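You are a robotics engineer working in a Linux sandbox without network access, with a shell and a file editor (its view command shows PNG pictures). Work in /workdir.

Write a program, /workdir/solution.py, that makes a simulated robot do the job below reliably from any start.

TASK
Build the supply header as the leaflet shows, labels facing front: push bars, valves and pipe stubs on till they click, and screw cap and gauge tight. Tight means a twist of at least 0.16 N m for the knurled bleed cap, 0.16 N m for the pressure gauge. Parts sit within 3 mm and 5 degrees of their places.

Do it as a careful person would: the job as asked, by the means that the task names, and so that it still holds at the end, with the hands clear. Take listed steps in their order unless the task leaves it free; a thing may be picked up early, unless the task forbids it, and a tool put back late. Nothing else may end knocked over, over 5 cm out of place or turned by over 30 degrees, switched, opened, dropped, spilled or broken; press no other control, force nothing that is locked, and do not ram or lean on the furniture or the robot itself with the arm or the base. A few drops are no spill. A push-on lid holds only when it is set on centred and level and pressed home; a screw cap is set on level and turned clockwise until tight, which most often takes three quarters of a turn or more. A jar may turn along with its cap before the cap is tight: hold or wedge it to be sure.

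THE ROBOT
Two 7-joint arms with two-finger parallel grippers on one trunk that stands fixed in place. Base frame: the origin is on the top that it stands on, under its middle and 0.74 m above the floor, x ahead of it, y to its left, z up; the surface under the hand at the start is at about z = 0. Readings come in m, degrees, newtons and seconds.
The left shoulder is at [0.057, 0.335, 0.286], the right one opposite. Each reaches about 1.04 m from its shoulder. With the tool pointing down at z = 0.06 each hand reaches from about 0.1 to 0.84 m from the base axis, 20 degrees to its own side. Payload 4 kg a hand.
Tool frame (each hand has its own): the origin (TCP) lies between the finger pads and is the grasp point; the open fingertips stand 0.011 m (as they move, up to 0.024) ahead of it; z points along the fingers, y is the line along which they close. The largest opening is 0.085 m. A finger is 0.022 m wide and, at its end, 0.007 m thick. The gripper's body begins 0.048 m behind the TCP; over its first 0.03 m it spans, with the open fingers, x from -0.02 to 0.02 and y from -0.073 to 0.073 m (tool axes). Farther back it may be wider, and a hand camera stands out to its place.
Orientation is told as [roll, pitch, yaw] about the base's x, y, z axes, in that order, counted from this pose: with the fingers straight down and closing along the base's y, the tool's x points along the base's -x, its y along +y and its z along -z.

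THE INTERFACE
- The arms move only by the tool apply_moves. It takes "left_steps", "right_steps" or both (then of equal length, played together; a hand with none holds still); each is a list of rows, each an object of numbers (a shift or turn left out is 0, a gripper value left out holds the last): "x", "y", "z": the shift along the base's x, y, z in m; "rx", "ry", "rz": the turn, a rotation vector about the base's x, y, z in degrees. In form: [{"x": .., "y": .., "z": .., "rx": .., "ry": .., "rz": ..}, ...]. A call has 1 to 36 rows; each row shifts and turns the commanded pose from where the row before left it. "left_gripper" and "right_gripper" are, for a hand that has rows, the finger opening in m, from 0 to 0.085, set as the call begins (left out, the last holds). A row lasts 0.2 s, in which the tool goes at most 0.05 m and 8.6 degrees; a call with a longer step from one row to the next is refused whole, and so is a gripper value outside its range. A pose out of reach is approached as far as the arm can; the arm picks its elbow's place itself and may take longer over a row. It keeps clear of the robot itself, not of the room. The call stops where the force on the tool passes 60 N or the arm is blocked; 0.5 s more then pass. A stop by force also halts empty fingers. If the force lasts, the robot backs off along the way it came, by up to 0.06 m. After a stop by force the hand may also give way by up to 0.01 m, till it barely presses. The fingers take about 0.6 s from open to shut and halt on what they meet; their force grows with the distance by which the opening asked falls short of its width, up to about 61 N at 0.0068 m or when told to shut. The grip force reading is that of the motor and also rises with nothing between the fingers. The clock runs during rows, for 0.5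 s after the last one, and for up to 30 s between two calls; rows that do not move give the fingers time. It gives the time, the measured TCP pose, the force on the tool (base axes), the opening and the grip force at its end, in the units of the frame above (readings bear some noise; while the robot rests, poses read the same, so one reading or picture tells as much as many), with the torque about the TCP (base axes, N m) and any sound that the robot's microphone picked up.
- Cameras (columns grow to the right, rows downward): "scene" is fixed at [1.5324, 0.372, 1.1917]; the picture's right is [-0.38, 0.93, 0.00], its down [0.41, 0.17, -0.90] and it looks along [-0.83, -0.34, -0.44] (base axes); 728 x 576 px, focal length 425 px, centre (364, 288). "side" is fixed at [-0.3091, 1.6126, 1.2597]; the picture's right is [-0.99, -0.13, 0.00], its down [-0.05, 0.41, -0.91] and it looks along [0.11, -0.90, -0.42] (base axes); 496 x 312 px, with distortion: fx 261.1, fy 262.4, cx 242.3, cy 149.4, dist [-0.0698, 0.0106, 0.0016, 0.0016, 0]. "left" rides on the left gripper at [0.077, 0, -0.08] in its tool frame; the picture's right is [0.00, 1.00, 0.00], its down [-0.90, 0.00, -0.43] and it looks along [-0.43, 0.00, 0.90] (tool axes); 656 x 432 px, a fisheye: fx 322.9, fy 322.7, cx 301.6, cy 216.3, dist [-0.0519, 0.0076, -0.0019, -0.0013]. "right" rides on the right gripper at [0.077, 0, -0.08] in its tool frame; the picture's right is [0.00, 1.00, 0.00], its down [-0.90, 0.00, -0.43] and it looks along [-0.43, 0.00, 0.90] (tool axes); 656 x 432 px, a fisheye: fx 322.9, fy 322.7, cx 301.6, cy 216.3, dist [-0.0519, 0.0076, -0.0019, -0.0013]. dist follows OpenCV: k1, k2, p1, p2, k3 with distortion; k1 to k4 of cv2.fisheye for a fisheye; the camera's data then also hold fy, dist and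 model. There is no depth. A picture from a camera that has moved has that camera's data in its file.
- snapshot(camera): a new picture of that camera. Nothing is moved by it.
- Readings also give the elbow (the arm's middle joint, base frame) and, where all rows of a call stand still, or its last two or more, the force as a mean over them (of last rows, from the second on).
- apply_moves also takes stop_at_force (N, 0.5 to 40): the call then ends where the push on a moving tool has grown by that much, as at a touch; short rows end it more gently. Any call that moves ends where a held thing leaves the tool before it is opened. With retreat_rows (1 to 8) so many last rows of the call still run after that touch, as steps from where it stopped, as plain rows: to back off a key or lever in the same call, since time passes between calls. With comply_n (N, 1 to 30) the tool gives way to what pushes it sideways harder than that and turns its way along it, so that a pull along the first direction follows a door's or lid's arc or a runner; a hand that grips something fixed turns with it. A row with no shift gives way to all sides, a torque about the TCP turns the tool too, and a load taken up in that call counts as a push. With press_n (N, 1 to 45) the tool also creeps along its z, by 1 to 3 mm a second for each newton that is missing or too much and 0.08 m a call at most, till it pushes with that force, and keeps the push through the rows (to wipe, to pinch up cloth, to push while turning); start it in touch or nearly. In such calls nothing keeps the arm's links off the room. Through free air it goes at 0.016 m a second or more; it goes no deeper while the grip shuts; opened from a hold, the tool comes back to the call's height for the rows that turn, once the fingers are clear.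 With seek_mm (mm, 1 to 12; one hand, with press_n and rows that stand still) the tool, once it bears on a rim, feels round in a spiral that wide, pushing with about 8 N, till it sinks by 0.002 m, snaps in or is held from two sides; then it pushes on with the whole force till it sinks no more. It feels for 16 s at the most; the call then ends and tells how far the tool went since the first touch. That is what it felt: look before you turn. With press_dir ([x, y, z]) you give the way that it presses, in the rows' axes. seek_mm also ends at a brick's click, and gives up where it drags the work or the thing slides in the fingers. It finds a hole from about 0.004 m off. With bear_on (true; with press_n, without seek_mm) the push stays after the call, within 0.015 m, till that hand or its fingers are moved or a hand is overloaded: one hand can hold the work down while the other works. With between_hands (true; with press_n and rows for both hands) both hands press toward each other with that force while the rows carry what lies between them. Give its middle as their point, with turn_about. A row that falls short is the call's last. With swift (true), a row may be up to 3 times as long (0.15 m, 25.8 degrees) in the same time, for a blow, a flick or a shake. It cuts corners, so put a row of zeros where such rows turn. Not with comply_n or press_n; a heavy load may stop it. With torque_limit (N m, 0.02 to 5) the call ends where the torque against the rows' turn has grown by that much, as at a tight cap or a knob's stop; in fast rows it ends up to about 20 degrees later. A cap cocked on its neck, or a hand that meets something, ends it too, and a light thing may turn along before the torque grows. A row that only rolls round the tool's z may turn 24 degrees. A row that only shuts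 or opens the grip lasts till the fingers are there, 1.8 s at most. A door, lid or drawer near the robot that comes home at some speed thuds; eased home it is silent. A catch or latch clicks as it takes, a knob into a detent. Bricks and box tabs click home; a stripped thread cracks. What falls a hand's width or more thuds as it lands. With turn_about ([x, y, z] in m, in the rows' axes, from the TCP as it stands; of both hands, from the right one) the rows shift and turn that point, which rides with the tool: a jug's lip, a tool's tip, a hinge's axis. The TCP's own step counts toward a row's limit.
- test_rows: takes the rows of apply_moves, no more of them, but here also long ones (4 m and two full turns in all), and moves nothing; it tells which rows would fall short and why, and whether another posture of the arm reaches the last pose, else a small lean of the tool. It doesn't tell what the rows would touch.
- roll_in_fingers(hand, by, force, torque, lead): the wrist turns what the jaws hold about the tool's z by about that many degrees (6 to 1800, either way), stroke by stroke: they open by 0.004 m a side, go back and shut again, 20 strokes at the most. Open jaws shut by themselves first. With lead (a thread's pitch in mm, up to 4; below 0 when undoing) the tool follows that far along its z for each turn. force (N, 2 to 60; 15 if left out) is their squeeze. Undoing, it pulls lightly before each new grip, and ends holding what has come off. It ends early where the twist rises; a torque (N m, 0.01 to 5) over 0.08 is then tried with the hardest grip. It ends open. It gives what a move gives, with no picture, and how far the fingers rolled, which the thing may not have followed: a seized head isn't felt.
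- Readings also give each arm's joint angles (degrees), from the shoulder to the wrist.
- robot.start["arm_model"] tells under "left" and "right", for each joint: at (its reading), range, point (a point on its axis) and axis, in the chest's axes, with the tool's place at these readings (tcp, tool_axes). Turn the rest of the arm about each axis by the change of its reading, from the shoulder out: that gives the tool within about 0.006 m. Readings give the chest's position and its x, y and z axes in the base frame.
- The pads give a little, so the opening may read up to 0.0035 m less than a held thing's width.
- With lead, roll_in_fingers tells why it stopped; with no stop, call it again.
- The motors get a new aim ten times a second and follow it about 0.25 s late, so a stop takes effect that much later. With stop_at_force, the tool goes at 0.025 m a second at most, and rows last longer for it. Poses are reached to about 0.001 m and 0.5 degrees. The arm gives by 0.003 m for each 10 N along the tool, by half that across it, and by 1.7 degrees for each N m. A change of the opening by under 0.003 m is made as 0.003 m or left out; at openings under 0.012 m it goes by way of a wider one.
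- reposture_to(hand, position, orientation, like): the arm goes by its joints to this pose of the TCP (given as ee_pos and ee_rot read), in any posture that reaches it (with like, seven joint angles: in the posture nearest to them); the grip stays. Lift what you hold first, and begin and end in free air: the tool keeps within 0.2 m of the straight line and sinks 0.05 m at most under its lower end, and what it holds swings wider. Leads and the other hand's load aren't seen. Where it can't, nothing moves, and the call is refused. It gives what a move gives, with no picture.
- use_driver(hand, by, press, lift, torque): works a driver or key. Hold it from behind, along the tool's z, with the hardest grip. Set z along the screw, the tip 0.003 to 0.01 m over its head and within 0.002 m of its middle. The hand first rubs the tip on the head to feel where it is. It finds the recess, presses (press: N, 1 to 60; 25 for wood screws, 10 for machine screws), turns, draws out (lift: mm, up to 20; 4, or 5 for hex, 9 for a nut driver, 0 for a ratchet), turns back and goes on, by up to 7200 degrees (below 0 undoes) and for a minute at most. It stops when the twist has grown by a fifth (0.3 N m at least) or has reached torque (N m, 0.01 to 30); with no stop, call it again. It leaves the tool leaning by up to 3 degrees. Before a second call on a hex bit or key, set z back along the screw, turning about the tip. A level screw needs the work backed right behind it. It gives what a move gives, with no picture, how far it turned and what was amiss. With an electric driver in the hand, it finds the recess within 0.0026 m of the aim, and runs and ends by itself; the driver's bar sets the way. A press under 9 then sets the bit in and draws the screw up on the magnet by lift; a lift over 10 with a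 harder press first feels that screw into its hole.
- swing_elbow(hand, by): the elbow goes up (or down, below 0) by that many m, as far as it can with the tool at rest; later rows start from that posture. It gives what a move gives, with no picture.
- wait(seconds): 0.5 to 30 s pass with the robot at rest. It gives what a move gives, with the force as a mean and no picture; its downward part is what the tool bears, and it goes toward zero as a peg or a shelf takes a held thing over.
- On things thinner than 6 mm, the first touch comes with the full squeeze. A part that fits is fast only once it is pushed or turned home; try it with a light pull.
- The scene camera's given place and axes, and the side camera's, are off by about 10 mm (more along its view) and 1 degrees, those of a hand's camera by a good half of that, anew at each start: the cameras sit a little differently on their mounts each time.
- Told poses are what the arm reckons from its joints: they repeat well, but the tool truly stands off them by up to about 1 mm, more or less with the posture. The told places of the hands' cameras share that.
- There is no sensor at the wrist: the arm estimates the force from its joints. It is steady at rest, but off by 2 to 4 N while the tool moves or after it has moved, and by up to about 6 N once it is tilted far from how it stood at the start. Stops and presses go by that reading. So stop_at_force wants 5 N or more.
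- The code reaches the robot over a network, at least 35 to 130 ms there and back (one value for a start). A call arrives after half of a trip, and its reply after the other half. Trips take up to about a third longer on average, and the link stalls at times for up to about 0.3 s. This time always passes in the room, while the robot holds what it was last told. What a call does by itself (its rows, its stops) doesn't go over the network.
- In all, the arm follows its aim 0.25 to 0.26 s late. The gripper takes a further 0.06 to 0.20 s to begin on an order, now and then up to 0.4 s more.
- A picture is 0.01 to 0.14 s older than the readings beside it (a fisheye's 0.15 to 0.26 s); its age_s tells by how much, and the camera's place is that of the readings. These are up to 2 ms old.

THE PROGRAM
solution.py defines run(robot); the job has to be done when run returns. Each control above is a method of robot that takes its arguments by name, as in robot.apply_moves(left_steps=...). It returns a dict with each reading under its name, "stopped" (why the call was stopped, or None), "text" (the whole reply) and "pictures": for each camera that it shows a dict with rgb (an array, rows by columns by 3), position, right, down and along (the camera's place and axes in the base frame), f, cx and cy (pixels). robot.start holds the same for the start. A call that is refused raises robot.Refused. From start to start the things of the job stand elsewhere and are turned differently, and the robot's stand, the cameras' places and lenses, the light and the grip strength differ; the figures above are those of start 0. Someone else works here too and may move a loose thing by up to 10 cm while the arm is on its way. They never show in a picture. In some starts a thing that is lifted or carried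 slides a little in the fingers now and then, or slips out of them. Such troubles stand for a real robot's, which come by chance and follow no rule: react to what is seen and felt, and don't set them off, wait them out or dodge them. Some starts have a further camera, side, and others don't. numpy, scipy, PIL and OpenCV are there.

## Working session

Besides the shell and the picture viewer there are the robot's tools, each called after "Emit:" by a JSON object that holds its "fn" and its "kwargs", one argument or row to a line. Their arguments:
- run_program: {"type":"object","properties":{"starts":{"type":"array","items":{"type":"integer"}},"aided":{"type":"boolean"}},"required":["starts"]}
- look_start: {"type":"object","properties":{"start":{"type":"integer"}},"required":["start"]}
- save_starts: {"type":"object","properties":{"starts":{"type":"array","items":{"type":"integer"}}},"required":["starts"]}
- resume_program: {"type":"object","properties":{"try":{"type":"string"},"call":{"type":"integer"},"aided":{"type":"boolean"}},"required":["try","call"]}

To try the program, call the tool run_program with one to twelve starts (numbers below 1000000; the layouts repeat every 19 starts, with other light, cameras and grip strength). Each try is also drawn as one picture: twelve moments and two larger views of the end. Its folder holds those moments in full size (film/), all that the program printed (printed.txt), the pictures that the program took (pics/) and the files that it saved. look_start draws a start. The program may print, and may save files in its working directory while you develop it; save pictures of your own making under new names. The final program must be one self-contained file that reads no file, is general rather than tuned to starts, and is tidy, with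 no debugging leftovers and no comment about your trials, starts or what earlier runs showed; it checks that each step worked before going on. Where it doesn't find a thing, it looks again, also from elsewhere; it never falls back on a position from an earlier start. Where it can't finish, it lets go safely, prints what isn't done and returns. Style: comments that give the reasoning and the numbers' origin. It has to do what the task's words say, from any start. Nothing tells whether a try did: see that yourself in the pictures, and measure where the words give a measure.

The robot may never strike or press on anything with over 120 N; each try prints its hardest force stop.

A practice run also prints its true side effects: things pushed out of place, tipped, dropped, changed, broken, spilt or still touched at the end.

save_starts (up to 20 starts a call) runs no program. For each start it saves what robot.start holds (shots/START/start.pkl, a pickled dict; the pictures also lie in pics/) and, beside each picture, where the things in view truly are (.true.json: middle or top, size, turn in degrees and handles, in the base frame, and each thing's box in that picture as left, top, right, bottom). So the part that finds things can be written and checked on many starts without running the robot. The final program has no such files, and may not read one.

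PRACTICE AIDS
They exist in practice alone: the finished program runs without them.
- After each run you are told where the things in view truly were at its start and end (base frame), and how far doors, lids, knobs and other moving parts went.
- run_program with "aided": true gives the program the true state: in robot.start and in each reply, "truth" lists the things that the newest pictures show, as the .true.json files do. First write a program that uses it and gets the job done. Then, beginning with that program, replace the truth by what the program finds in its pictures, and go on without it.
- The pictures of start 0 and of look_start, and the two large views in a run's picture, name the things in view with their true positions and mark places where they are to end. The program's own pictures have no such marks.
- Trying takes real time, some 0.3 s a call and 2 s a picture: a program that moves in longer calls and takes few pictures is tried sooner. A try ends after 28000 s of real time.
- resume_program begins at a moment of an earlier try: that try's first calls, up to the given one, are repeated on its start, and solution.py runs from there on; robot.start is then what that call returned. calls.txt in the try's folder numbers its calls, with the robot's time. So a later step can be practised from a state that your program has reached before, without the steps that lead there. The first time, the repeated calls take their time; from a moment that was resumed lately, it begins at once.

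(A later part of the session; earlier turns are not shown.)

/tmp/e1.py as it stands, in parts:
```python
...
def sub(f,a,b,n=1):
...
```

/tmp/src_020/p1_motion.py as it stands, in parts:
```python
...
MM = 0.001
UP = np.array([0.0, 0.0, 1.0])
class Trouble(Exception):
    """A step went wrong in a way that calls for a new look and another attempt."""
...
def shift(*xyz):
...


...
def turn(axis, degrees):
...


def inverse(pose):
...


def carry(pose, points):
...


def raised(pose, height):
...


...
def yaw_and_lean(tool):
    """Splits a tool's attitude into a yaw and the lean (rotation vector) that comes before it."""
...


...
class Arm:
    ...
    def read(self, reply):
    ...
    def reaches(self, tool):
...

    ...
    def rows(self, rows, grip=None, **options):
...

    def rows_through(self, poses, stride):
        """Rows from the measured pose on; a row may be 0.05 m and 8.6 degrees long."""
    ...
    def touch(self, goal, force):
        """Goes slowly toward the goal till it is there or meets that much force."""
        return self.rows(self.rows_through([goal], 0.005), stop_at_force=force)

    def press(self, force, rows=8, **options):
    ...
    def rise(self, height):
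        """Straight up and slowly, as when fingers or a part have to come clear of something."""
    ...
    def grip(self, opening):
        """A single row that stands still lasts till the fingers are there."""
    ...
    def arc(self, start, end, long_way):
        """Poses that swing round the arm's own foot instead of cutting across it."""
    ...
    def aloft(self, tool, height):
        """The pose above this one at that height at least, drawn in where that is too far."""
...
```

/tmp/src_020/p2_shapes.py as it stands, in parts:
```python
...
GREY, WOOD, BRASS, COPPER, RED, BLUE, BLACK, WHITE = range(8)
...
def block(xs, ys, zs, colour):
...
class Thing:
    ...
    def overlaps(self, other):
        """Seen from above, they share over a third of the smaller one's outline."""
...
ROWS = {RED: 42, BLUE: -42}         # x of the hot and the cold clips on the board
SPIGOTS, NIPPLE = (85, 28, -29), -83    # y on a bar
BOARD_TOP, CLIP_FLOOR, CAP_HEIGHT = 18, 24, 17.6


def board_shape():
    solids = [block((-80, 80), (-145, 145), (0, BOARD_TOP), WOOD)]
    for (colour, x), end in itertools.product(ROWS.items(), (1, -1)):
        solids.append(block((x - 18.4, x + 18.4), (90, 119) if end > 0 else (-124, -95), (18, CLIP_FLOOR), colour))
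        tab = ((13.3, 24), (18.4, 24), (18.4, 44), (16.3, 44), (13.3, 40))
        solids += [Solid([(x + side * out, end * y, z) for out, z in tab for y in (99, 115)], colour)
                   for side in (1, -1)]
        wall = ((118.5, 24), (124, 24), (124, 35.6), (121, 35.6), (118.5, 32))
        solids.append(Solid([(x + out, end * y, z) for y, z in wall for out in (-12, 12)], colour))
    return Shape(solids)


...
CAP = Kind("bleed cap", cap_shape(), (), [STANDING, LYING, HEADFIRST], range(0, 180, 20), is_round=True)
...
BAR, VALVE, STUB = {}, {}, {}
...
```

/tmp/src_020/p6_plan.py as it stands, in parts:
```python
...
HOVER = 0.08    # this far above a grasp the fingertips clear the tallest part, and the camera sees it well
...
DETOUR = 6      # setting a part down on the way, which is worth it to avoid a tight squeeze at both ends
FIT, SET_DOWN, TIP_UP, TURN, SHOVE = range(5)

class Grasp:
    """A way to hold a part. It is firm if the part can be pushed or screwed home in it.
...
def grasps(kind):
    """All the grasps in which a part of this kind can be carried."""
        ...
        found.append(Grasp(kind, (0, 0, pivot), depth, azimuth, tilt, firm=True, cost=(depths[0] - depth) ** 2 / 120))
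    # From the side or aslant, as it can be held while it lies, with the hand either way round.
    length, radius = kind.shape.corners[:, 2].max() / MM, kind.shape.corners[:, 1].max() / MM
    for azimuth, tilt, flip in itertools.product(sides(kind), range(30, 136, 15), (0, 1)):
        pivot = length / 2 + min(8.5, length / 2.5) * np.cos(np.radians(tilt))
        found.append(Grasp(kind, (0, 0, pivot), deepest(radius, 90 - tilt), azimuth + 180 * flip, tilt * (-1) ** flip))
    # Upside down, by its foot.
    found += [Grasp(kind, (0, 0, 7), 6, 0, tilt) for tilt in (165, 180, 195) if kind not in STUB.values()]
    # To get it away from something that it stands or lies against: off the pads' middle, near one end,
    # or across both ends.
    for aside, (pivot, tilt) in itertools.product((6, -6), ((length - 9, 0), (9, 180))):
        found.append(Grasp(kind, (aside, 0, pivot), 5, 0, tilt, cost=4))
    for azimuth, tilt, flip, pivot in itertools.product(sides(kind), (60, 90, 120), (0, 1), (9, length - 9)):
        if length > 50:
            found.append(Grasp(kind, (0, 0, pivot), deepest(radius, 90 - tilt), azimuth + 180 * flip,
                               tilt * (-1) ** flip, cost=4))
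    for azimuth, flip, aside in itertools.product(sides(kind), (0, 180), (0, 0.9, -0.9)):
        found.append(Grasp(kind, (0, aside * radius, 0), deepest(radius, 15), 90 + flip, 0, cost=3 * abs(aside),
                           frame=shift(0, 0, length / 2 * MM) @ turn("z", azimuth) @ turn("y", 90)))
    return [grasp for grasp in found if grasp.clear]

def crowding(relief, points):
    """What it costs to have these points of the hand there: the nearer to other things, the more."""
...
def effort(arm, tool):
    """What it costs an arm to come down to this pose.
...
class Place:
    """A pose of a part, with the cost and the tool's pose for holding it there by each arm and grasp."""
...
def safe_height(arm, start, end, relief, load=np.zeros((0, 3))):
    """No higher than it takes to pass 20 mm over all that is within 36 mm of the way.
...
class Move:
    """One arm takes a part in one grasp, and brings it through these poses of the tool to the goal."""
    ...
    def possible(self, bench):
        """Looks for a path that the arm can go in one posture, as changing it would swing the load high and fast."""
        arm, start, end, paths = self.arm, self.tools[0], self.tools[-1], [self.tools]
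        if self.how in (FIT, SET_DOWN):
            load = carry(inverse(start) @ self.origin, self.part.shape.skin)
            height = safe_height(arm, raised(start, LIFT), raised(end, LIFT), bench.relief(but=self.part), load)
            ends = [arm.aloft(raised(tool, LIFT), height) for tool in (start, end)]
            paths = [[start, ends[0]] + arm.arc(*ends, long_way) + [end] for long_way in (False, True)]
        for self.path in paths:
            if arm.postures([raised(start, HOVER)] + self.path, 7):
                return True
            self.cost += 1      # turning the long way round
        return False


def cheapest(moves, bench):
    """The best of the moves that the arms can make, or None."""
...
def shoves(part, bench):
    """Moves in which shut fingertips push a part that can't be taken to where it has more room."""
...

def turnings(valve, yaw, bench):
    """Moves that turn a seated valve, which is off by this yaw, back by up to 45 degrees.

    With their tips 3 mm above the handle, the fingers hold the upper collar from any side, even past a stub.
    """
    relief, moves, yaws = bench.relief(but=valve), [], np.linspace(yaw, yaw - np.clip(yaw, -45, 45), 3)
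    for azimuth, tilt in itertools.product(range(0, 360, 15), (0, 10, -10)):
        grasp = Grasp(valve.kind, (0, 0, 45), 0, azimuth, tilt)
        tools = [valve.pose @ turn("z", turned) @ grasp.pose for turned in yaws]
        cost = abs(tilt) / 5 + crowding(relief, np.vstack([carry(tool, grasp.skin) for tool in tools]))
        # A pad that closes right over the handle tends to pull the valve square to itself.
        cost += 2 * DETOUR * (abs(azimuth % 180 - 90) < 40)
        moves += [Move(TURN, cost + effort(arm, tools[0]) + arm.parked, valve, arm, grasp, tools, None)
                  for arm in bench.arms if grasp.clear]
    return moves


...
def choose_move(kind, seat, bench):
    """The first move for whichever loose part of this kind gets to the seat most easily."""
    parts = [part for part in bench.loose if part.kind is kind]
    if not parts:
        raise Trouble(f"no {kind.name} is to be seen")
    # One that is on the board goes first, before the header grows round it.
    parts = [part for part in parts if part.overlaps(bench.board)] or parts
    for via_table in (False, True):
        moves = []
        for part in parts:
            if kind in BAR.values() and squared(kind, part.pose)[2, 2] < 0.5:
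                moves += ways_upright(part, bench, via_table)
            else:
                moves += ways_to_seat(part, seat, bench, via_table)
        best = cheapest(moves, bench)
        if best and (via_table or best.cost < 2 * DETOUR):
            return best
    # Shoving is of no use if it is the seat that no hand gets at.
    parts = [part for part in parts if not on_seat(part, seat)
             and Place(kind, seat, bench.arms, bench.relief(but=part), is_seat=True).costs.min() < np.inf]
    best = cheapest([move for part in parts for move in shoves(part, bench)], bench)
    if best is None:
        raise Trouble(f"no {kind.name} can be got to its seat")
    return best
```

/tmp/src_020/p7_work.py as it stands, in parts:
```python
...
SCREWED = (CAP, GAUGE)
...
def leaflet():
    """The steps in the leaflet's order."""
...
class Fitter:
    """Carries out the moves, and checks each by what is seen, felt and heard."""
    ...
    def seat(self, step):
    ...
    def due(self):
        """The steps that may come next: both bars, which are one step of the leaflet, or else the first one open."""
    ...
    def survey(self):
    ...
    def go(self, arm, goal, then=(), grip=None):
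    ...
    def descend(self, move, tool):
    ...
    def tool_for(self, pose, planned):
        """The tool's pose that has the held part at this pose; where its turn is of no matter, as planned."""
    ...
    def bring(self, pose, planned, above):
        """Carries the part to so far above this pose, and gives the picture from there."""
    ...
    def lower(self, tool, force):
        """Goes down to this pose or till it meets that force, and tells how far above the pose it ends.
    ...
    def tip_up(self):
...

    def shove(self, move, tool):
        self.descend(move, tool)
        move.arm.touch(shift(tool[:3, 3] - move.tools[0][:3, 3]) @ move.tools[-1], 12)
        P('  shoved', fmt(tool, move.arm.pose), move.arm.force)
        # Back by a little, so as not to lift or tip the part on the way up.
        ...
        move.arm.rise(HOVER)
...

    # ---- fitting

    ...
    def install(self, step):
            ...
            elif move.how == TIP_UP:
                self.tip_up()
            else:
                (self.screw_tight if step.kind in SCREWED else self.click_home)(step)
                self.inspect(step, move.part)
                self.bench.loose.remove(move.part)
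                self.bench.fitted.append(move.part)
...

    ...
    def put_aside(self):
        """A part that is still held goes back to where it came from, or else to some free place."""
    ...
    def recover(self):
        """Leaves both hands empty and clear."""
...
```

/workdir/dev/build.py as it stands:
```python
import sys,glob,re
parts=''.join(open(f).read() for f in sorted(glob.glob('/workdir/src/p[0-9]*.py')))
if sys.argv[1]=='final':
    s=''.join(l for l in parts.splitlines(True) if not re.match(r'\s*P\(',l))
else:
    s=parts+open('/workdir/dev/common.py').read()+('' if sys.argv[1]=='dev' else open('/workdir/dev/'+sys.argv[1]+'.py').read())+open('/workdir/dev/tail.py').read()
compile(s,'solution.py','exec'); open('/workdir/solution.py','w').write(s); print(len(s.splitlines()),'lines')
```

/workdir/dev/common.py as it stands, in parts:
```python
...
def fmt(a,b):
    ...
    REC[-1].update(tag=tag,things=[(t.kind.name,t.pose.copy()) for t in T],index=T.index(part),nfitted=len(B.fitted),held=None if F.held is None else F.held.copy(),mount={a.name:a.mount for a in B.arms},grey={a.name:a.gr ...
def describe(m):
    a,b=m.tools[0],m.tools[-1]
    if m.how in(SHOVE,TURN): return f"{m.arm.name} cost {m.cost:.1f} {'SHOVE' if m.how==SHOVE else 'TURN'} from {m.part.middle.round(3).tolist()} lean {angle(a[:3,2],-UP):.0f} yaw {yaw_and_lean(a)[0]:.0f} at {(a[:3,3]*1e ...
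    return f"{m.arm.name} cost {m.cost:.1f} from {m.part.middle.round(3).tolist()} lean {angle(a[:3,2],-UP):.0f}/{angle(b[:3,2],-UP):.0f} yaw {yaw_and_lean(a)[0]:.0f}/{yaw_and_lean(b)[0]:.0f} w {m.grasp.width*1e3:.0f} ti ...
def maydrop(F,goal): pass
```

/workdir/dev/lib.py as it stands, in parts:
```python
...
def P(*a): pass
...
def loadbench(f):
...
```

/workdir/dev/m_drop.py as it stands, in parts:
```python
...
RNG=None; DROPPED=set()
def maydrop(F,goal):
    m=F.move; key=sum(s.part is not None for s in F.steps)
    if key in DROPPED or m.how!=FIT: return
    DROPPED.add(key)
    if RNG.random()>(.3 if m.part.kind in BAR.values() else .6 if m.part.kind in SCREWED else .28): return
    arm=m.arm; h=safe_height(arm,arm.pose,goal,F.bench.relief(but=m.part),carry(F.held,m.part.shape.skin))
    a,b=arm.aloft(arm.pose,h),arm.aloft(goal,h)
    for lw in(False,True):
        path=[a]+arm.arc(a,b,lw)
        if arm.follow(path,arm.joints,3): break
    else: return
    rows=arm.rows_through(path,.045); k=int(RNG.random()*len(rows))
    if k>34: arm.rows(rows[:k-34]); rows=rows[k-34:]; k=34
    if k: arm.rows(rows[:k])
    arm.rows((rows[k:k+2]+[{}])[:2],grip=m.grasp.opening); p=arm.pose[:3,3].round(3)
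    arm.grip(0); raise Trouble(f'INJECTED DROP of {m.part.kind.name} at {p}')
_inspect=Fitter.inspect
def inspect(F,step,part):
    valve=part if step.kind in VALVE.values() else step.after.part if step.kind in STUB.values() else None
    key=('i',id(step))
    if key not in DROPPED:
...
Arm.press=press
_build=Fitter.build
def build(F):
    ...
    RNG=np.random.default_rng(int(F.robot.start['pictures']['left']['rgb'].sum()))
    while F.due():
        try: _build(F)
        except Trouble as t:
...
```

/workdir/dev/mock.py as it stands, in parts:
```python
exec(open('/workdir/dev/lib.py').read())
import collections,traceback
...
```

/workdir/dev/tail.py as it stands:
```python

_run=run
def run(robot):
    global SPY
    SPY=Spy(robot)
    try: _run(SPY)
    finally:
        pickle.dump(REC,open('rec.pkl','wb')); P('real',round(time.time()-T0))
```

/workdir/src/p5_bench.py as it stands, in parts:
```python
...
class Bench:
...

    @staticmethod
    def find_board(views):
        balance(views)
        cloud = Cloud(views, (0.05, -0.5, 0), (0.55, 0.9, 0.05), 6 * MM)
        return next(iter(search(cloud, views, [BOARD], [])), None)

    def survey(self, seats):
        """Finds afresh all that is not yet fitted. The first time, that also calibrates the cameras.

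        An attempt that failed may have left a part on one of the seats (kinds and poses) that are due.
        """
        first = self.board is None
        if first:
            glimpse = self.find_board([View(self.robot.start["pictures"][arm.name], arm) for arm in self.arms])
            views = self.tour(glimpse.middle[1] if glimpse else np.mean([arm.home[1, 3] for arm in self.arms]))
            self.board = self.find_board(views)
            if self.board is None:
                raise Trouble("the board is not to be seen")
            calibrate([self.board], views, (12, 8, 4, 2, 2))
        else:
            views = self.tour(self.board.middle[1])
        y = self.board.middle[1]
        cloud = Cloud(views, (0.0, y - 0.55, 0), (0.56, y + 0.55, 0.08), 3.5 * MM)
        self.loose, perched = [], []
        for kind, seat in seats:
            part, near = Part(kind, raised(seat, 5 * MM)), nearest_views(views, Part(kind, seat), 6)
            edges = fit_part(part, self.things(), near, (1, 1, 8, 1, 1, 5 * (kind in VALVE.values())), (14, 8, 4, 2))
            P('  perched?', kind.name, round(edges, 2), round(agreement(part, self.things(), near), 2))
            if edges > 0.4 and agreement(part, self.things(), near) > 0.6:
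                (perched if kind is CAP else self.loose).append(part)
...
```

View /tmp/a.png

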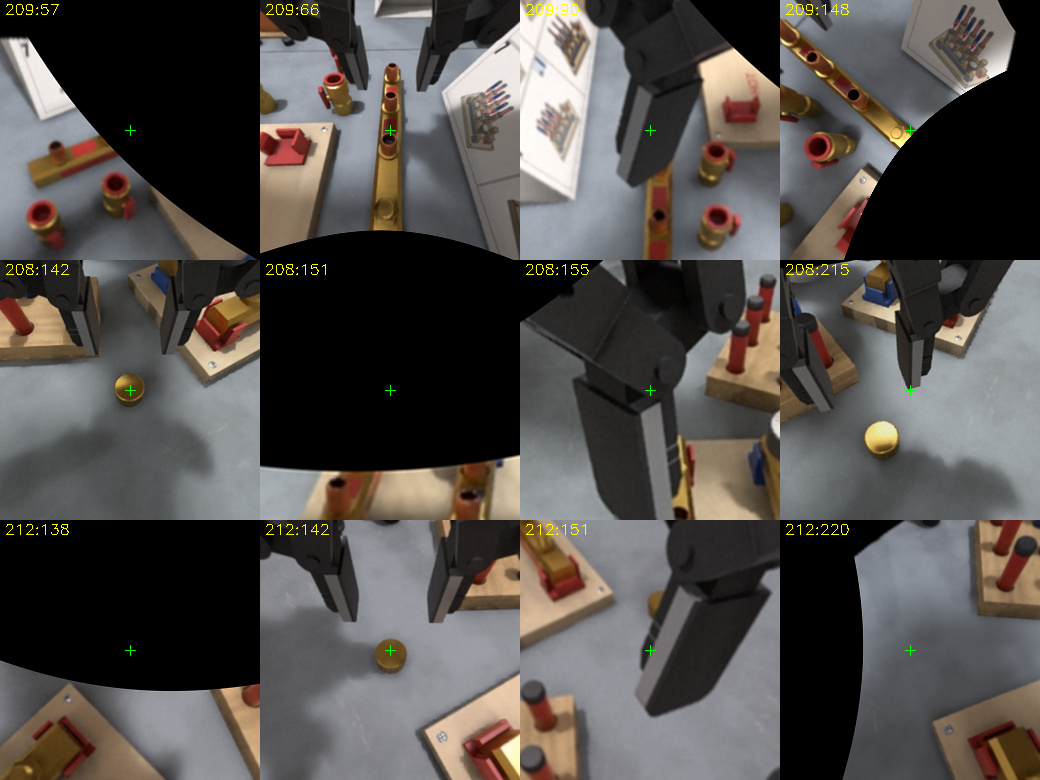

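```bash
cd /workdir; cat > /tmp/e22.py <<'EOF'
exec(open('/tmp/e1.py').read().split('# --- motion')[0])
sub('p1_motion.py','''        return self.rows(self.rows_through([goal], 0.005), stop_at_force=force)
''','''        stride = max(0.005, np.linalg.norm((goal - self.pose)[:3, 3]) / 35)     # a call has 36 rows at most
        return self.rows(self.rows_through([goal], stride), stop_at_force=force)
''')
sub('p6_plan.py','FIT, SET_DOWN, TIP_UP, TURN, SHOVE = range(5)','FIT, SET_DOWN, TIP_UP, TURN, SHOVE, SWEEP = range(6)')
sub('p6_plan.py','''    # To get it away from something that it stands or lies against: off the pads' middle, near one end,
    # or across both ends.
    for aside, (pivot, tilt) in itertools.product((6, -6), ((length - 9, 0), (9, 180))):
        found.append(Grasp(kind, (aside, 0, pivot), 5, 0, tilt, cost=4))
''','''    # To get it away from something that it stands or lies against: by its tip, also off the pads' middle;
    # from the side near one end; or across both ends.
    for aside, (pivot, tilt) in itertools.product((0, 6, -6), ((length - 9, 0), (9, 180))):
        found.append(Grasp(kind, (aside, 0, pivot), 5, 0, tilt, cost=3 + abs(aside) / 6))
''')
sub('p6_plan.py','''        arm, start, end, paths = self.arm, self.tools[0], self.tools[-1], [self.tools]
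        if self.how in (FIT, SET_DOWN):
''','''        arm, (start, end), paths = self.arm, self.tools[:2], [self.tools]
        if self.how in (FIT, SET_DOWN, SWEEP):
''')
sub('p6_plan.py','''            paths = [[start, ends[0]] + arm.arc(*ends, long_way) + [end] for long_way in (False, True)]
''','''            paths = [[start, ends[0]] + arm.arc(*ends, long_way) + self.tools[1:] for long_way in (False, True)]
''')
sub('p6_plan.py','''def turnings(valve, yaw, bench):
''','''def sweeps(part, bench):
    """Moves that push a part out of the aisle between the bars, with a loose stub as a rod.

    Once stubs stand in the header, the wrist is too wide for the fingers themselves to get down there.
    """
    board, relief, moves = bench.board.pose, bench.relief(but=part), []
    skin = carry(inverse(board) @ part.pose, part.shape.skin)
    middle = carry(inverse(board), part.middle)
    if abs(middle[0]) > ROWS[RED] * MM or abs(middle[1]) > BOARD_END * MM:
        return moves
    rods = [(rod, Place(rod.kind, rod.pose, bench.arms, bench.relief(but=rod))) for rod in bench.loose
            if rod.kind in STUB.values() and rod is not part]
    for end, x, yaw in itertools.product((1, -1), np.arange(-14, 15, 2) * MM, (0, 180)):
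        # From 5 mm behind the part till the rod is past the board's end, with its foot 3 mm over the board.
        ys = end * np.linspace((end * skin[:, 1]).min() - 13 * MM, (BOARD_END + 10) * MM, 40)
        way = [board @ shift(x, y, (BOARD_TOP + 3) * MM) @ turn("z", yaw) for y in ys]
        landing = carry(board, skin + [0, ys[-1] - ys[0], 0])
        # It takes room beyond the board, and a push at the part's middle keeps it from turning off the rod.
        cost = (2 * DETOUR + crowding(relief, landing + 8 * MM * UP) + abs(ys[-1] - ys[0]) / 0.05
                + abs(x - middle[0]) / (2 * MM))
        for rod, here in rods if cost < np.inf else ():
            for (a, g), take in here.tools.items():
                arm, grasp = bench.arms[a], grasps(rod.kind)[g]
                if not grasp.firm and grasp.pose[2, 2] < -0.99:
                    tools, points = [pose @ grasp.pose for pose in way], np.vstack([carry(grasp.pose, grasp.skin), rod.shape.skin])
                    total = (cost + grasp.cost + here.costs[a, g] + max(effort(arm, tool) for tool in tools[::13])
                             + crowding(relief, np.vstack([carry(pose, points) for pose in way])))
                    moves.append(Move(SWEEP, total, rod, arm, grasp, [take] + tools[::13], way[0]))
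    return moves


def turnings(valve, yaw, bench):
''')
sub('p6_plan.py','''    best = cheapest([move for part in parts for move in shoves(part, bench)], bench)
''','''    best = cheapest([move for part in parts for move in shoves(part, bench) + sweeps(part, bench)], bench)
''')
sub('p2_shapes.py','''BOARD_TOP, CLIP_FLOOR, CAP_HEIGHT = 18, 24, 17.6
''','''BOARD_END, BOARD_TOP, CLIP_FLOOR, CAP_HEIGHT = 145, 18, 24, 17.6
''')
sub('p2_shapes.py','block((-80, 80), (-145, 145), (0, BOARD_TOP), WOOD)','block((-80, 80), (-BOARD_END, BOARD_END), (0, BOARD_TOP), WOOD)')
s=open('/workdir/src/p7_work.py').read()
a=s.index('    def shove(self, move, tool):'); b=s.index('    # ---- fitting')
s=s[:a]+'''    @staticmethod
    def push_along(arm, tool, way):
        """From this pose, as far as the way goes or till what is pushed is stuck."""
        arm.touch(shift((way[-1] - way[0])[:3, 3]) @ tool, 12)
        P('  pushed', fmt(tool, arm.pose), arm.force)
        # Back by a little, so as not to lift or tip the part on the way up.
        back = tool[:3, 3] - arm.pose[:3, 3]
        arm.move([shift(back * min(1, 4 * MM / (np.linalg.norm(back) + MM))) @ arm.pose])
        arm.rise(HOVER)

    def shove(self, move, tool):
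        self.descend(move, tool)
        self.push_along(move.arm, tool, move.tools)
        self.survey()

    def sweep(self):
        move, bench = self.move, self.bench
        self.bring(move.goal, move.tools[1], 0.06)
        tool = self.tool_for(move.goal, move.tools[1])
        if self.lower(tool, 7) > 6 * MM:
            raise Trouble(f"the {move.part.kind.name} met something on its way into the aisle")
        self.push_along(move.arm, tool, move.tools[1:])
        # What lay on the board is now elsewhere, and has to be looked for.
        bench.loose = [part for part in bench.loose if part is move.part or not part.overlaps(bench.board)]
        self.put_aside()
        self.recover()
        self.survey()

'''+s[b:]
open('/workdir/src/p7_work.py','w').write(s)
sub('p7_work.py','''                self.tip_up()
            else:
''','''                self.tip_up()
            elif move.how == SWEEP:
                self.sweep()
            else:
''')
s=open('/workdir/dev/common.py').read()
s=s.replace("    if m.how in(SHOVE,TURN):","    if m.how==SWEEP: return f\"{m.arm.name} cost {m.cost:.1f} SWEEP rod from {m.part.middle.round(3).tolist()} off {m.grasp.pose[0,3]*1e3:.0f} yaw {yaw_and_lean(b)[0]:.0f} at {(m.goal[:3,3]*1e3).round()} by {((b-m.tools[1])[:3,3]*1e3).round()}\"\n    if m.how in(SHOVE,TURN):")
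open('/workdir/dev/common.py','w').write(s)
EOF
python3 /tmp/e22.py; grep -n "def loadbench" -A14 dev/lib.py
cat > /tmp/x1.py <<'EOF'
# planner on synthetic aisle scenes
exec(open('/workdir/dev/lib.py').read())
src=open('/workdir/dev/common.py').read(); exec(src[src.index('def describe'):src.index('def maydrop')])
def scene(f,n):
    B,V,T=loadbench(f); F=Fitter.__new__(Fitter); F.bench=B; F.steps=leaflet()
    for s in F.steps[:n]:
        p=[p for p in B.loose if p.kind is s.kind][0]; p.pose=F.seat(s); s.part=p; B.loose.remove(p); B.fitted.append(p)
    return F,B
rng=np.random.default_rng(int(sys.argv[1]))
for f in sys.argv[2:]:
  for n in (8,10,12,13,14):
    F,B=scene('runs/'+f,n); s=F.steps[n]; p=[p for p in B.loose if p.kind is s.kind][0]
    valve=s.kind in VALVE.values()
    while 1:
        x,y,yaw=rng.uniform(-20,20),rng.uniform(-110,110),rng.uniform(-40,40)+180*rng.integers(2)
        p.pose=B.board.pose@shift(x*MM,y*MM,18*MM)@turn('z',yaw)@s.kind.rests[1 if valve else 2]
        if np.abs(carry(inverse(B.board.pose),p.corners)[:,0]).max()<29*MM: break
    t0=time.time()
    try: d=describe(choose_move(s.kind,F.seat(s),B))
    except Trouble as e: d=str(e)
    print(f[-3:],round(B.board.pose[1,3],2),n,s.kind.name,np.round([x,y,yaw]),d,'cpu',round(time.time()-t0),flush=True)
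EOF
export OMP_NUM_THREADS=1 OPENBLAS_NUM_THREADS=1; (timeout 560 python3 /tmp/x1.py 1 013_start114 013_start116 013_start120 > /tmp/m1.txt 2>&1 &  timeout 560 python3 /tmp/x1.py 2 016_start145 016_start148 015_start130 > /tmp/m2.txt 2>&1; wait); cat /tmp/m1.txt /tmp/m2.txt
```

```text
85:def loadbench(f):
86-    V,arms,T,found=loadany(f); rec=pickle.load(open(f+'/rec.pkl','rb'))
87-    class Rb: start=rec[0]['start']
88-    B=Bench(Rb); B.board=found[0]; B.loose=found[1:]; B.clutter=pickle.load(open(f+'/found.pkl','rb'))['H']
89-    return B,V,T
90-def loadat(folder,tag=None,k=-1,rec=None):
91-    "bench as noted at a tagged snapshot"
92-    rec=rec or pickle.load(open(folder+'/rec.pkl','rb'))
93-    class Rb: start=rec[0]['start']
94-    files=sorted((f for f in glob.glob(folder+'/pics/*.png') if '/000_' not in f),key=lambda f:int(f.split('/')[-1].split('_')[0])); es=[e for e in rec[1:] if 'pic' in e]
95-    out=[]
96-    for e,f in zip(es,files):
97-        if 'tag' in e and (tag is None or e['tag']==tag): out.append((e,f))
98-    def make(e,f):
99-        B=Bench(Rb); T=[Part(KINDS[n],p) for n,p in e['things']]; B.board=T[0]; B.fitted=T[1:1+e['nfitted']]; B.loose=T[1+e['nfitted']:]
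114 0.3 8 red stub [  0.  99. 152.] left cost 23.7 SHOVE from [0.265, 0.4, 0.026] lean 20 yaw -105 at [281. 458.  48.] by [ -9. -33.   0.] cpu 13
114 0.3 10 blue valve [  2. -37. 203.] right cost 22.4 SWEEP rod from [0.106, 0.137, 0.04] off 0 yaw -180 at [265. 304.  21.] by [   0. -158.   -0.] cpu 12
114 0.3 12 blue valve [ 5. 61.  9.] no blue valve can be got to its seat cpu 9
114 0.3 13 blue stub [  17. -101.  182.] right cost 25.8 SWEEP rod from [0.135, 0.096, 0.04] off 6 yaw -180 at [271. 248.  21.] by [   0. -102.   -0.] cpu 9
114 0.3 14 blue stub [  4. -53. 207.] right cost 22.0 SWEEP rod from [0.106, 0.137, 0.04] off 6 yaw -180 at [269. 296.  21.] by [   0. -150.   -0.] cpu 7
116 0.4 8 red stub [  0.  56. 152.] left cost 24.9 SHOVE from [0.266, 0.455, 0.026] lean 0 yaw -180 at [266. 515.  45.] by [  0. -34.   0.] cpu 10
116 0.4 10 blue valve [   4. -105.   14.] right cost 20.4 SHOVE from [0.269, 0.294, 0.03] lean 0 yaw -180 at [269. 246.  45.] by [ 0. 34.  0.] cpu 11
116 0.4 12 blue valve [ -5. -40.  15.] no blue valve can be got to its seat cpu 12
116 0.4 13 blue stub [ -3. -87.  11.] right cost 23.4 SHOVE from [0.262, 0.312, 0.026] lean 20 yaw 105 at [278. 254.  48.] by [-9. 33.  0.] cpu 9
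116 0.4 14 blue stub [-5. 50. 12.] no blue stub can be got to its seat cpu 9
120 0.1 8 red stub [ -6.  10. 156.] right cost 20.4 SHOVE from [0.259, 0.11, 0.026] lean 0 yaw -180 at [259. 166.  45.] by [  0. -34.   0.] cpu 13
120 0.1 10 blue valve [ -5. -17.  13.] left cost 22.2 SWEEP rod from [0.118, -0.079, 0.04] off 0 yaw -180 at [263. 126.  21.] by [   0. -181.    0.] cpu 14
120 0.1 12 blue valve [ -2.  19. 207.] left cost 21.5 SWEEP rod from [0.118, -0.079, 0.04] off 0 yaw -180 at [263. 160.  21.] by [   0. -215.    0.] cpu 16
120 0.1 13 blue stub [ -5. -11. 169.] left cost 22.4 SWEEP rod from [0.101, -0.126, 0.04] off 6 yaw 0 at [259. 138.  21.] by [   0. -193.    0.] cpu 15
120 0.1 14 blue stub [ 17.  42. 180.] left cost 29.6 SWEEP rod from [0.101, -0.126, 0.04] off 0 yaw -180 at [267. 190.  21.] by [   0. -245.    0.] cpu 11
145 0.3 8 red stub [  4.  50. -25.] no red stub can be got to its seat cpu 17
145 0.3 10 blue valve [ -4. -69. 168.] right cost 21.4 SWEEP rod from [0.139, 0.088, 0.04] off 0 yaw -180 at [262. 275.  21.] by [   0. -129.    0.] cpu 10
145 0.3 12 blue valve [  0.  86. 202.] no blue valve can be got to its seat cpu 10
145 0.3 13 blue stub [  7.  77. 192.] no blue stub can be got to its seat cpu 9
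145 0.3 14 blue stub [-4.  4.  7.] no blue stub can be got to its seat cpu 8
148 0.05 8 red stub [ -2.  86. 189.] right cost 24.0 from [0.263, 0.137, 0.026] lean 15/0 yaw -171/-150 w 71 tip 35 to [0.41, -0.28, 0.01] up 0 cpu 8
148 0.05 10 blue valve [ 4. 58. -7.] right cost 20.9 SWEEP rod from [0.239, -0.135, 0.04] off 0 yaw 180 at [267.  67.  21.] by [  0. 138.  -0.] cpu 13
148 0.05 12 blue valve [-2. -3. 10.] right cost 21.3 SWEEP rod from [0.239, -0.135, 0.04] off 0 yaw 180 at [263.   7.  21.] by [  0. 198.  -0.] cpu 10
148 0.05 13 blue stub [ 0. 96. 20.] right cost 19.6 SWEEP rod from [0.239, -0.135, 0.04] off 0 yaw 180 at [265.  98.  21.] by [  0. 107.  -0.] cpu 13
148 0.05 14 blue stub [-11.  42.   4.] left cost 22.8 SWEEP rod from [0.239, -0.185, 0.04] off 0 yaw 180 at [257.  43.  21.] by [  0. 162.  -0.] cpu 12
130 0.2 8 red stub [-8. 94. 23.] no red stub can be got to its seat cpu 17
130 0.2 10 blue valve [  8. -91. 178.] left cost 22.0 SHOVE from [0.273, 0.11, 0.03] lean 0 yaw -180 at [273.  64.  45.] by [ 0. 34.  0.] cpu 13
130 0.2 12 blue valve [  5.  42. 211.] right cost 29.5 SWEEP rod from [0.23, 0.001, 0.04] off 0 yaw -180 at [265. 283.  21.] by [   0. -237.   -0.] cpu 12
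130 0.2 13 blue stub [-10. -76.  -9.] right cost 28.3 SWEEP rod from [0.202, -0.041, 0.04] off -6 yaw -180 at [261. 173.  21.] by [   0. -128.   -0.] cpu 12
130 0.2 14 blue stub [  9.  90. -18.] no blue stub can be got to its seat cpu 8
```

```bash
cd /workdir; cat > /tmp/e23.py <<'EOF'
exec(open('/tmp/e1.py').read().split('# --- motion')[0])
s=open('/workdir/src/p6_plan.py').read()
a=s.index('def sweeps('); b=s.index('def turnings(')
s=s[:a]+'''def sweeps(part, bench):
    """Moves that push a part out of the aisle between the bars, with a loose stub, held by its tip, as a rod.

    Once stubs stand in the header, the wrist is too wide for the fingers themselves to get down there.
    """
    board, kind, relief, moves = bench.board.pose, STUB[BLUE], bench.relief(but=part), []
    skin, middle = carry(inverse(board) @ part.pose, part.shape.skin), carry(inverse(board), part.middle)
    if abs(middle[0]) > ROWS[RED] * MM or abs(middle[1]) > BOARD_END * MM:
        return moves
    rods = [(rod, Place(kind, rod.pose, bench.arms, bench.relief(but=rod))) for rod in bench.loose
            if rod.kind is kind and rod is not part]
    by_tip = [(g, grasp) for g, grasp in enumerate(grasps(kind)) if not grasp.firm and grasp.pose[2, 2] < -0.99]
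    # The rod may lean a little across the aisle, or more along it, where the wrist is else out of an arm's range.
    leans = ((0, 0), (0, 4), (20, 0), (-20, 0))
    for end, x, yaw, (along, across) in itertools.product((1, -1), np.arange(-14, 15, 2) * MM, (0, 180), leans):
        # From well behind the part till the rod is past the board's end, with its foot 3 mm over the board.
        ys = end * np.linspace((end * skin[:, 1]).min() - 22 * MM, (BOARD_END + 10) * MM, 31)
        attitude, z = turn("x", along) @ turn("y", across) @ turn("z", yaw), (BOARD_TOP + 3 + abs(along) / 8) * MM
        way = [board @ shift(x, y, z) @ attitude for y in ys]
        # It takes room beyond the board, and a push at the part's middle keeps it from turning off the rod.
        landing = carry(board, skin + [0, ys[-1] - ys[0], 8 * MM])
        cost = crowding(relief, landing) + abs(ys[-1] - ys[0]) / 0.05 + abs(x - middle[0]) / 0.002 + abs(along) / 10
        for g, grasp in by_tip if cost < np.inf else ():
            points = np.vstack([carry(grasp.pose, grasp.skin), kind.shape.skin])
            total = cost + grasp.cost + crowding(relief, np.vstack([carry(pose, points) for pose in way]))
            tools = [pose @ grasp.pose for pose in way[::5]]
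            for a, arm in enumerate(bench.arms) if total < np.inf else ():
                strain = max(effort(arm, tool) for tool in tools)
                moves += [Move(SWEEP, total + strain + here.costs[a, g], rod, arm, grasp, [here.tools[a, g]] + tools,
                               way[0]) for rod, here in rods if (a, g) in here.tools]
    return moves


'''+s[b:]
open('/workdir/src/p6_plan.py','w').write(s)
s=open('/workdir/dev/common.py').read()
s=s.replace("off {m.grasp.pose[0,3]*1e3:.0f} yaw","off {m.grasp.pose[0,3]*1e3:.0f} lean {np.degrees(m.goal[:2,2]).round()} yaw")
open('/workdir/dev/common.py','w').write(s)
EOF
python3 /tmp/e23.py; export OMP_NUM_THREADS=1 OPENBLAS_NUM_THREADS=1; (timeout 560 python3 /tmp/x1.py 1 013_start114 013_start116 013_start120 > /tmp/m1.txt 2>&1 &  timeout 560 python3 /tmp/x1.py 2 016_start145 016_start148 015_start130 > /tmp/m2.txt 2>&1; wait); cat /tmp/m1.txt /tmp/m2.txt | sed 's/rod from \[[^]]*\]//'
```

```text
114 0.3 8 red stub [  0.  99. 152.] right cost 15.0 SWEEP  off 0 lean [  0. -20.] yaw -180 at [264. 456.  24.] by [   0. -311.   -0.] cpu 11
114 0.3 10 blue valve [  2. -37. 203.] right cost 10.6 SWEEP  off 0 lean [ 0. -0.] yaw -180 at [265. 313.  21.] by [   0. -167.   -0.] cpu 9
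114 0.3 12 blue valve [ 5. 61.  9.] right cost 12.5 SWEEP  off 6 lean [  0. -20.] yaw -180 at [269. 312.  24.] by [ -0. 144.   0.] cpu 11
114 0.3 13 blue stub [  17. -101.  182.] right cost 14.0 SWEEP  off 6 lean [ 0. -0.] yaw -180 at [271. 257.  21.] by [   0. -111.   -0.] cpu 15
114 0.3 14 blue stub [  4. -53. 207.] right cost 10.7 SWEEP  off 6 lean [ 0. -0.] yaw -180 at [269. 305.  21.] by [   0. -159.   -0.] cpu 10
116 0.4 8 red stub [  0.  56. 152.] left cost 15.5 SWEEP  off 6 lean [ 4. -0.] yaw 180 at [265. 398.  21.] by [  0. 156.  -0.] cpu 11
116 0.4 10 blue valve [   4. -105.   14.] right cost 10.8 SWEEP  off 0 lean [ -0. -20.] yaw 180 at [269. 346.  23.] by [  -0. -102.    0.] cpu 12
116 0.4 12 blue valve [ -5. -40.  15.] left cost 13.3 SWEEP  off 0 lean [ 4. -0.] yaw 180 at [261. 411.  21.] by [  -0. -167.    0.] cpu 10
116 0.4 13 blue stub [ -3. -87.  11.] right cost 12.6 SWEEP  off 0 lean [ -0. -20.] yaw 180 at [263. 370.  23.] by [  -0. -126.    0.] cpu 9
116 0.4 14 blue stub [-5. 50. 12.] no blue stub can be got to its seat cpu 10
120 0.1 8 red stub [ -6.  10. 156.] left cost 9.7 SWEEP  off 0 lean [4. 0.] yaw -180 at [259. 167.  21.] by [   0. -222.    0.] cpu 9
120 0.1 10 blue valve [ -5. -17.  13.] left cost 9.3 SWEEP  off 0 lean [4. 0.] yaw -180 at [261. 135.  21.] by [   0. -190.    0.] cpu 9
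120 0.1 12 blue valve [ -2.  19. 207.] right cost 9.7 SWEEP  off 0 lean [0. 0.] yaw -180 at [264.  66.  21.] by [ -0. 189.  -0.] cpu 8
120 0.1 13 blue stub [ -5. -11. 169.] left cost 9.4 SWEEP  off 0 lean [4. 0.] yaw -180 at [259. 147.  21.] by [   0. -202.    0.] cpu 9
120 0.1 14 blue stub [ 17.  42. 180.] left cost 17.8 SWEEP  off 0 lean [  0. -20.] yaw -180 at [268.  85.  23.] by [ -0. 171.  -0.] cpu 9
145 0.3 8 red stub [  4.  50. -25.] right cost 13.0 SWEEP  off -6 lean [  0. -20.] yaw 0 at [268. 294.  23.] by [ -0. 162.  -0.] cpu 12
145 0.3 10 blue valve [ -4. -69. 168.] left cost 8.6 SWEEP  off 0 lean [4. 0.] yaw -180 at [260. 284.  21.] by [   0. -138.    0.] cpu 10
145 0.3 12 blue valve [  0.  86. 202.] left cost 10.4 SWEEP  off 0 lean [-0. 20.] yaw -180 at [264. 334.  23.] by [ -0. 122.  -0.] cpu 10
145 0.3 13 blue stub [  7.  77. 192.] right cost 13.6 SWEEP  off -6 lean [  0. -20.] yaw 0 at [268. 319.  23.] by [ -0. 136.  -0.] cpu 11
145 0.3 14 blue stub [-4.  4.  7.] left cost 11.0 SWEEP  off 0 lean [4. 0.] yaw -180 at [260. 246.  21.] by [ -0. 209.  -0.] cpu 12
148 0.05 8 red stub [ -2.  86. 189.] right cost 24.0 from [0.263, 0.137, 0.026] lean 15/0 yaw -171/-150 w 71 tip 35 to [0.41, -0.28, 0.01] up 0 cpu 8
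148 0.05 10 blue valve [ 4. 58. -7.] right cost 9.1 SWEEP  off 0 lean [0. 0.] yaw 180 at [267.  58.  21.] by [  0. 147.  -0.] cpu 8
148 0.05 12 blue valve [-2. -3. 10.] right cost 9.5 SWEEP  off 0 lean [0. 0.] yaw 180 at [263.  -2.  21.] by [  0. 207.  -0.] cpu 9
148 0.05 13 blue stub [ 0. 96. 20.] right cost 7.8 SWEEP  off 0 lean [0. 0.] yaw 180 at [265.  89.  21.] by [  0. 116.  -0.] cpu 10
148 0.05 14 blue stub [-11.  42.   4.] left cost 10.1 SWEEP  off 0 lean [ 4. -0.] yaw 180 at [257.  34.  21.] by [  0. 171.  -0.] cpu 9
130 0.2 8 red stub [-8. 94. 23.] left cost 9.6 SWEEP  off 0 lean [4. 0.] yaw -180 at [257. 237.  21.] by [ -0. 118.   0.] cpu 10
130 0.2 10 blue valve [  8. -91. 178.] left cost 12.9 SWEEP  off 6 lean [ 0. -0.] yaw -180 at [273. 159.  21.] by [   0. -114.   -0.] cpu 10
130 0.2 12 blue valve [  5.  42. 211.] right cost 12.9 SWEEP  off 0 lean [  0. -20.] yaw -180 at [265. 189.  24.] by [ -0. 166.   0.] cpu 11
130 0.2 13 blue stub [-10. -76.  -9.] right cost 14.5 SWEEP  off 0 lean [4. 0.] yaw -180 at [259. 182.  21.] by [   0. -137.   -0.] cpu 10
130 0.2 14 blue stub [  9.  90. -18.] right cost 14.2 SWEEP  off 0 lean [  0. -20.] yaw -180 at [265. 232.  24.] by [ -0. 123.   0.] cpu 8
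```

```bash
cd /workdir; python3 - <<'EOF'
s=open('dev/m_drop.py').read()
a=s.index('def maydrop'); b=s.index('_build=Fitter.build')
s=s[:a]+'''PLAN=[]
def maydrop(F,goal):
    m=F.move; step=F.due()[0]
    if step not in PLAN or m.how!=FIT: return
    PLAN.remove(step); arm=m.arm; B=F.bench
    for _ in range(20):
        spot=carry(B.board.pose,np.array([RNG.uniform(-12,12),RNG.uniform(-70,90),0])*MM)
        foot=carry(goal,F.held[:3,3]); g=shift(*(spot-foot)[:2],0)@goal
        h=safe_height(arm,g,g,B.relief(but=m.part),carry(F.held,m.part.shape.skin)); g=arm.aloft(raised(g,-.03),h)
        if arm.reaches(g): break
    F.go(arm,g); arm.grip(m.grasp.opening); p=arm.pose[:3,3].round(3)
    arm.grip(0); raise Trouble(f'INJECTED DROP of {m.part.kind.name} at {p}')
_inspect=Fitter.inspect
def inspect(F,step,part):
    if step.kind in SCREWED and id(step) not in DROPPED:
        DROPPED.add(id(step))
        if RNG.random()<.3: raise Trouble('INJECTED DOUBT')
    return _inspect(F,step,part)
Fitter.inspect=inspect
'''+s[b:]
s=s.replace('''    while F.due():
''','''    PLAN[:]=[F.steps[i] for i in RNG.choice([8,9,10,11,12,13,14],4,replace=False,p=[.05,.1,.2,.2,.2,.15,.1])]
    if RNG.random()<.5: F.steps=[s for s in F.steps if s.kind is not CAP]
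    while F.due():
''').replace('2400','2200').replace('2600','2400')
open('dev/m_aisle.py','w').write(s)
EOF
python3 dev/build.py m_aisle; awk 'length>120{print FILENAME":"FNR}' src/*.py | wc -l
```

```text
2249 lines
2
```

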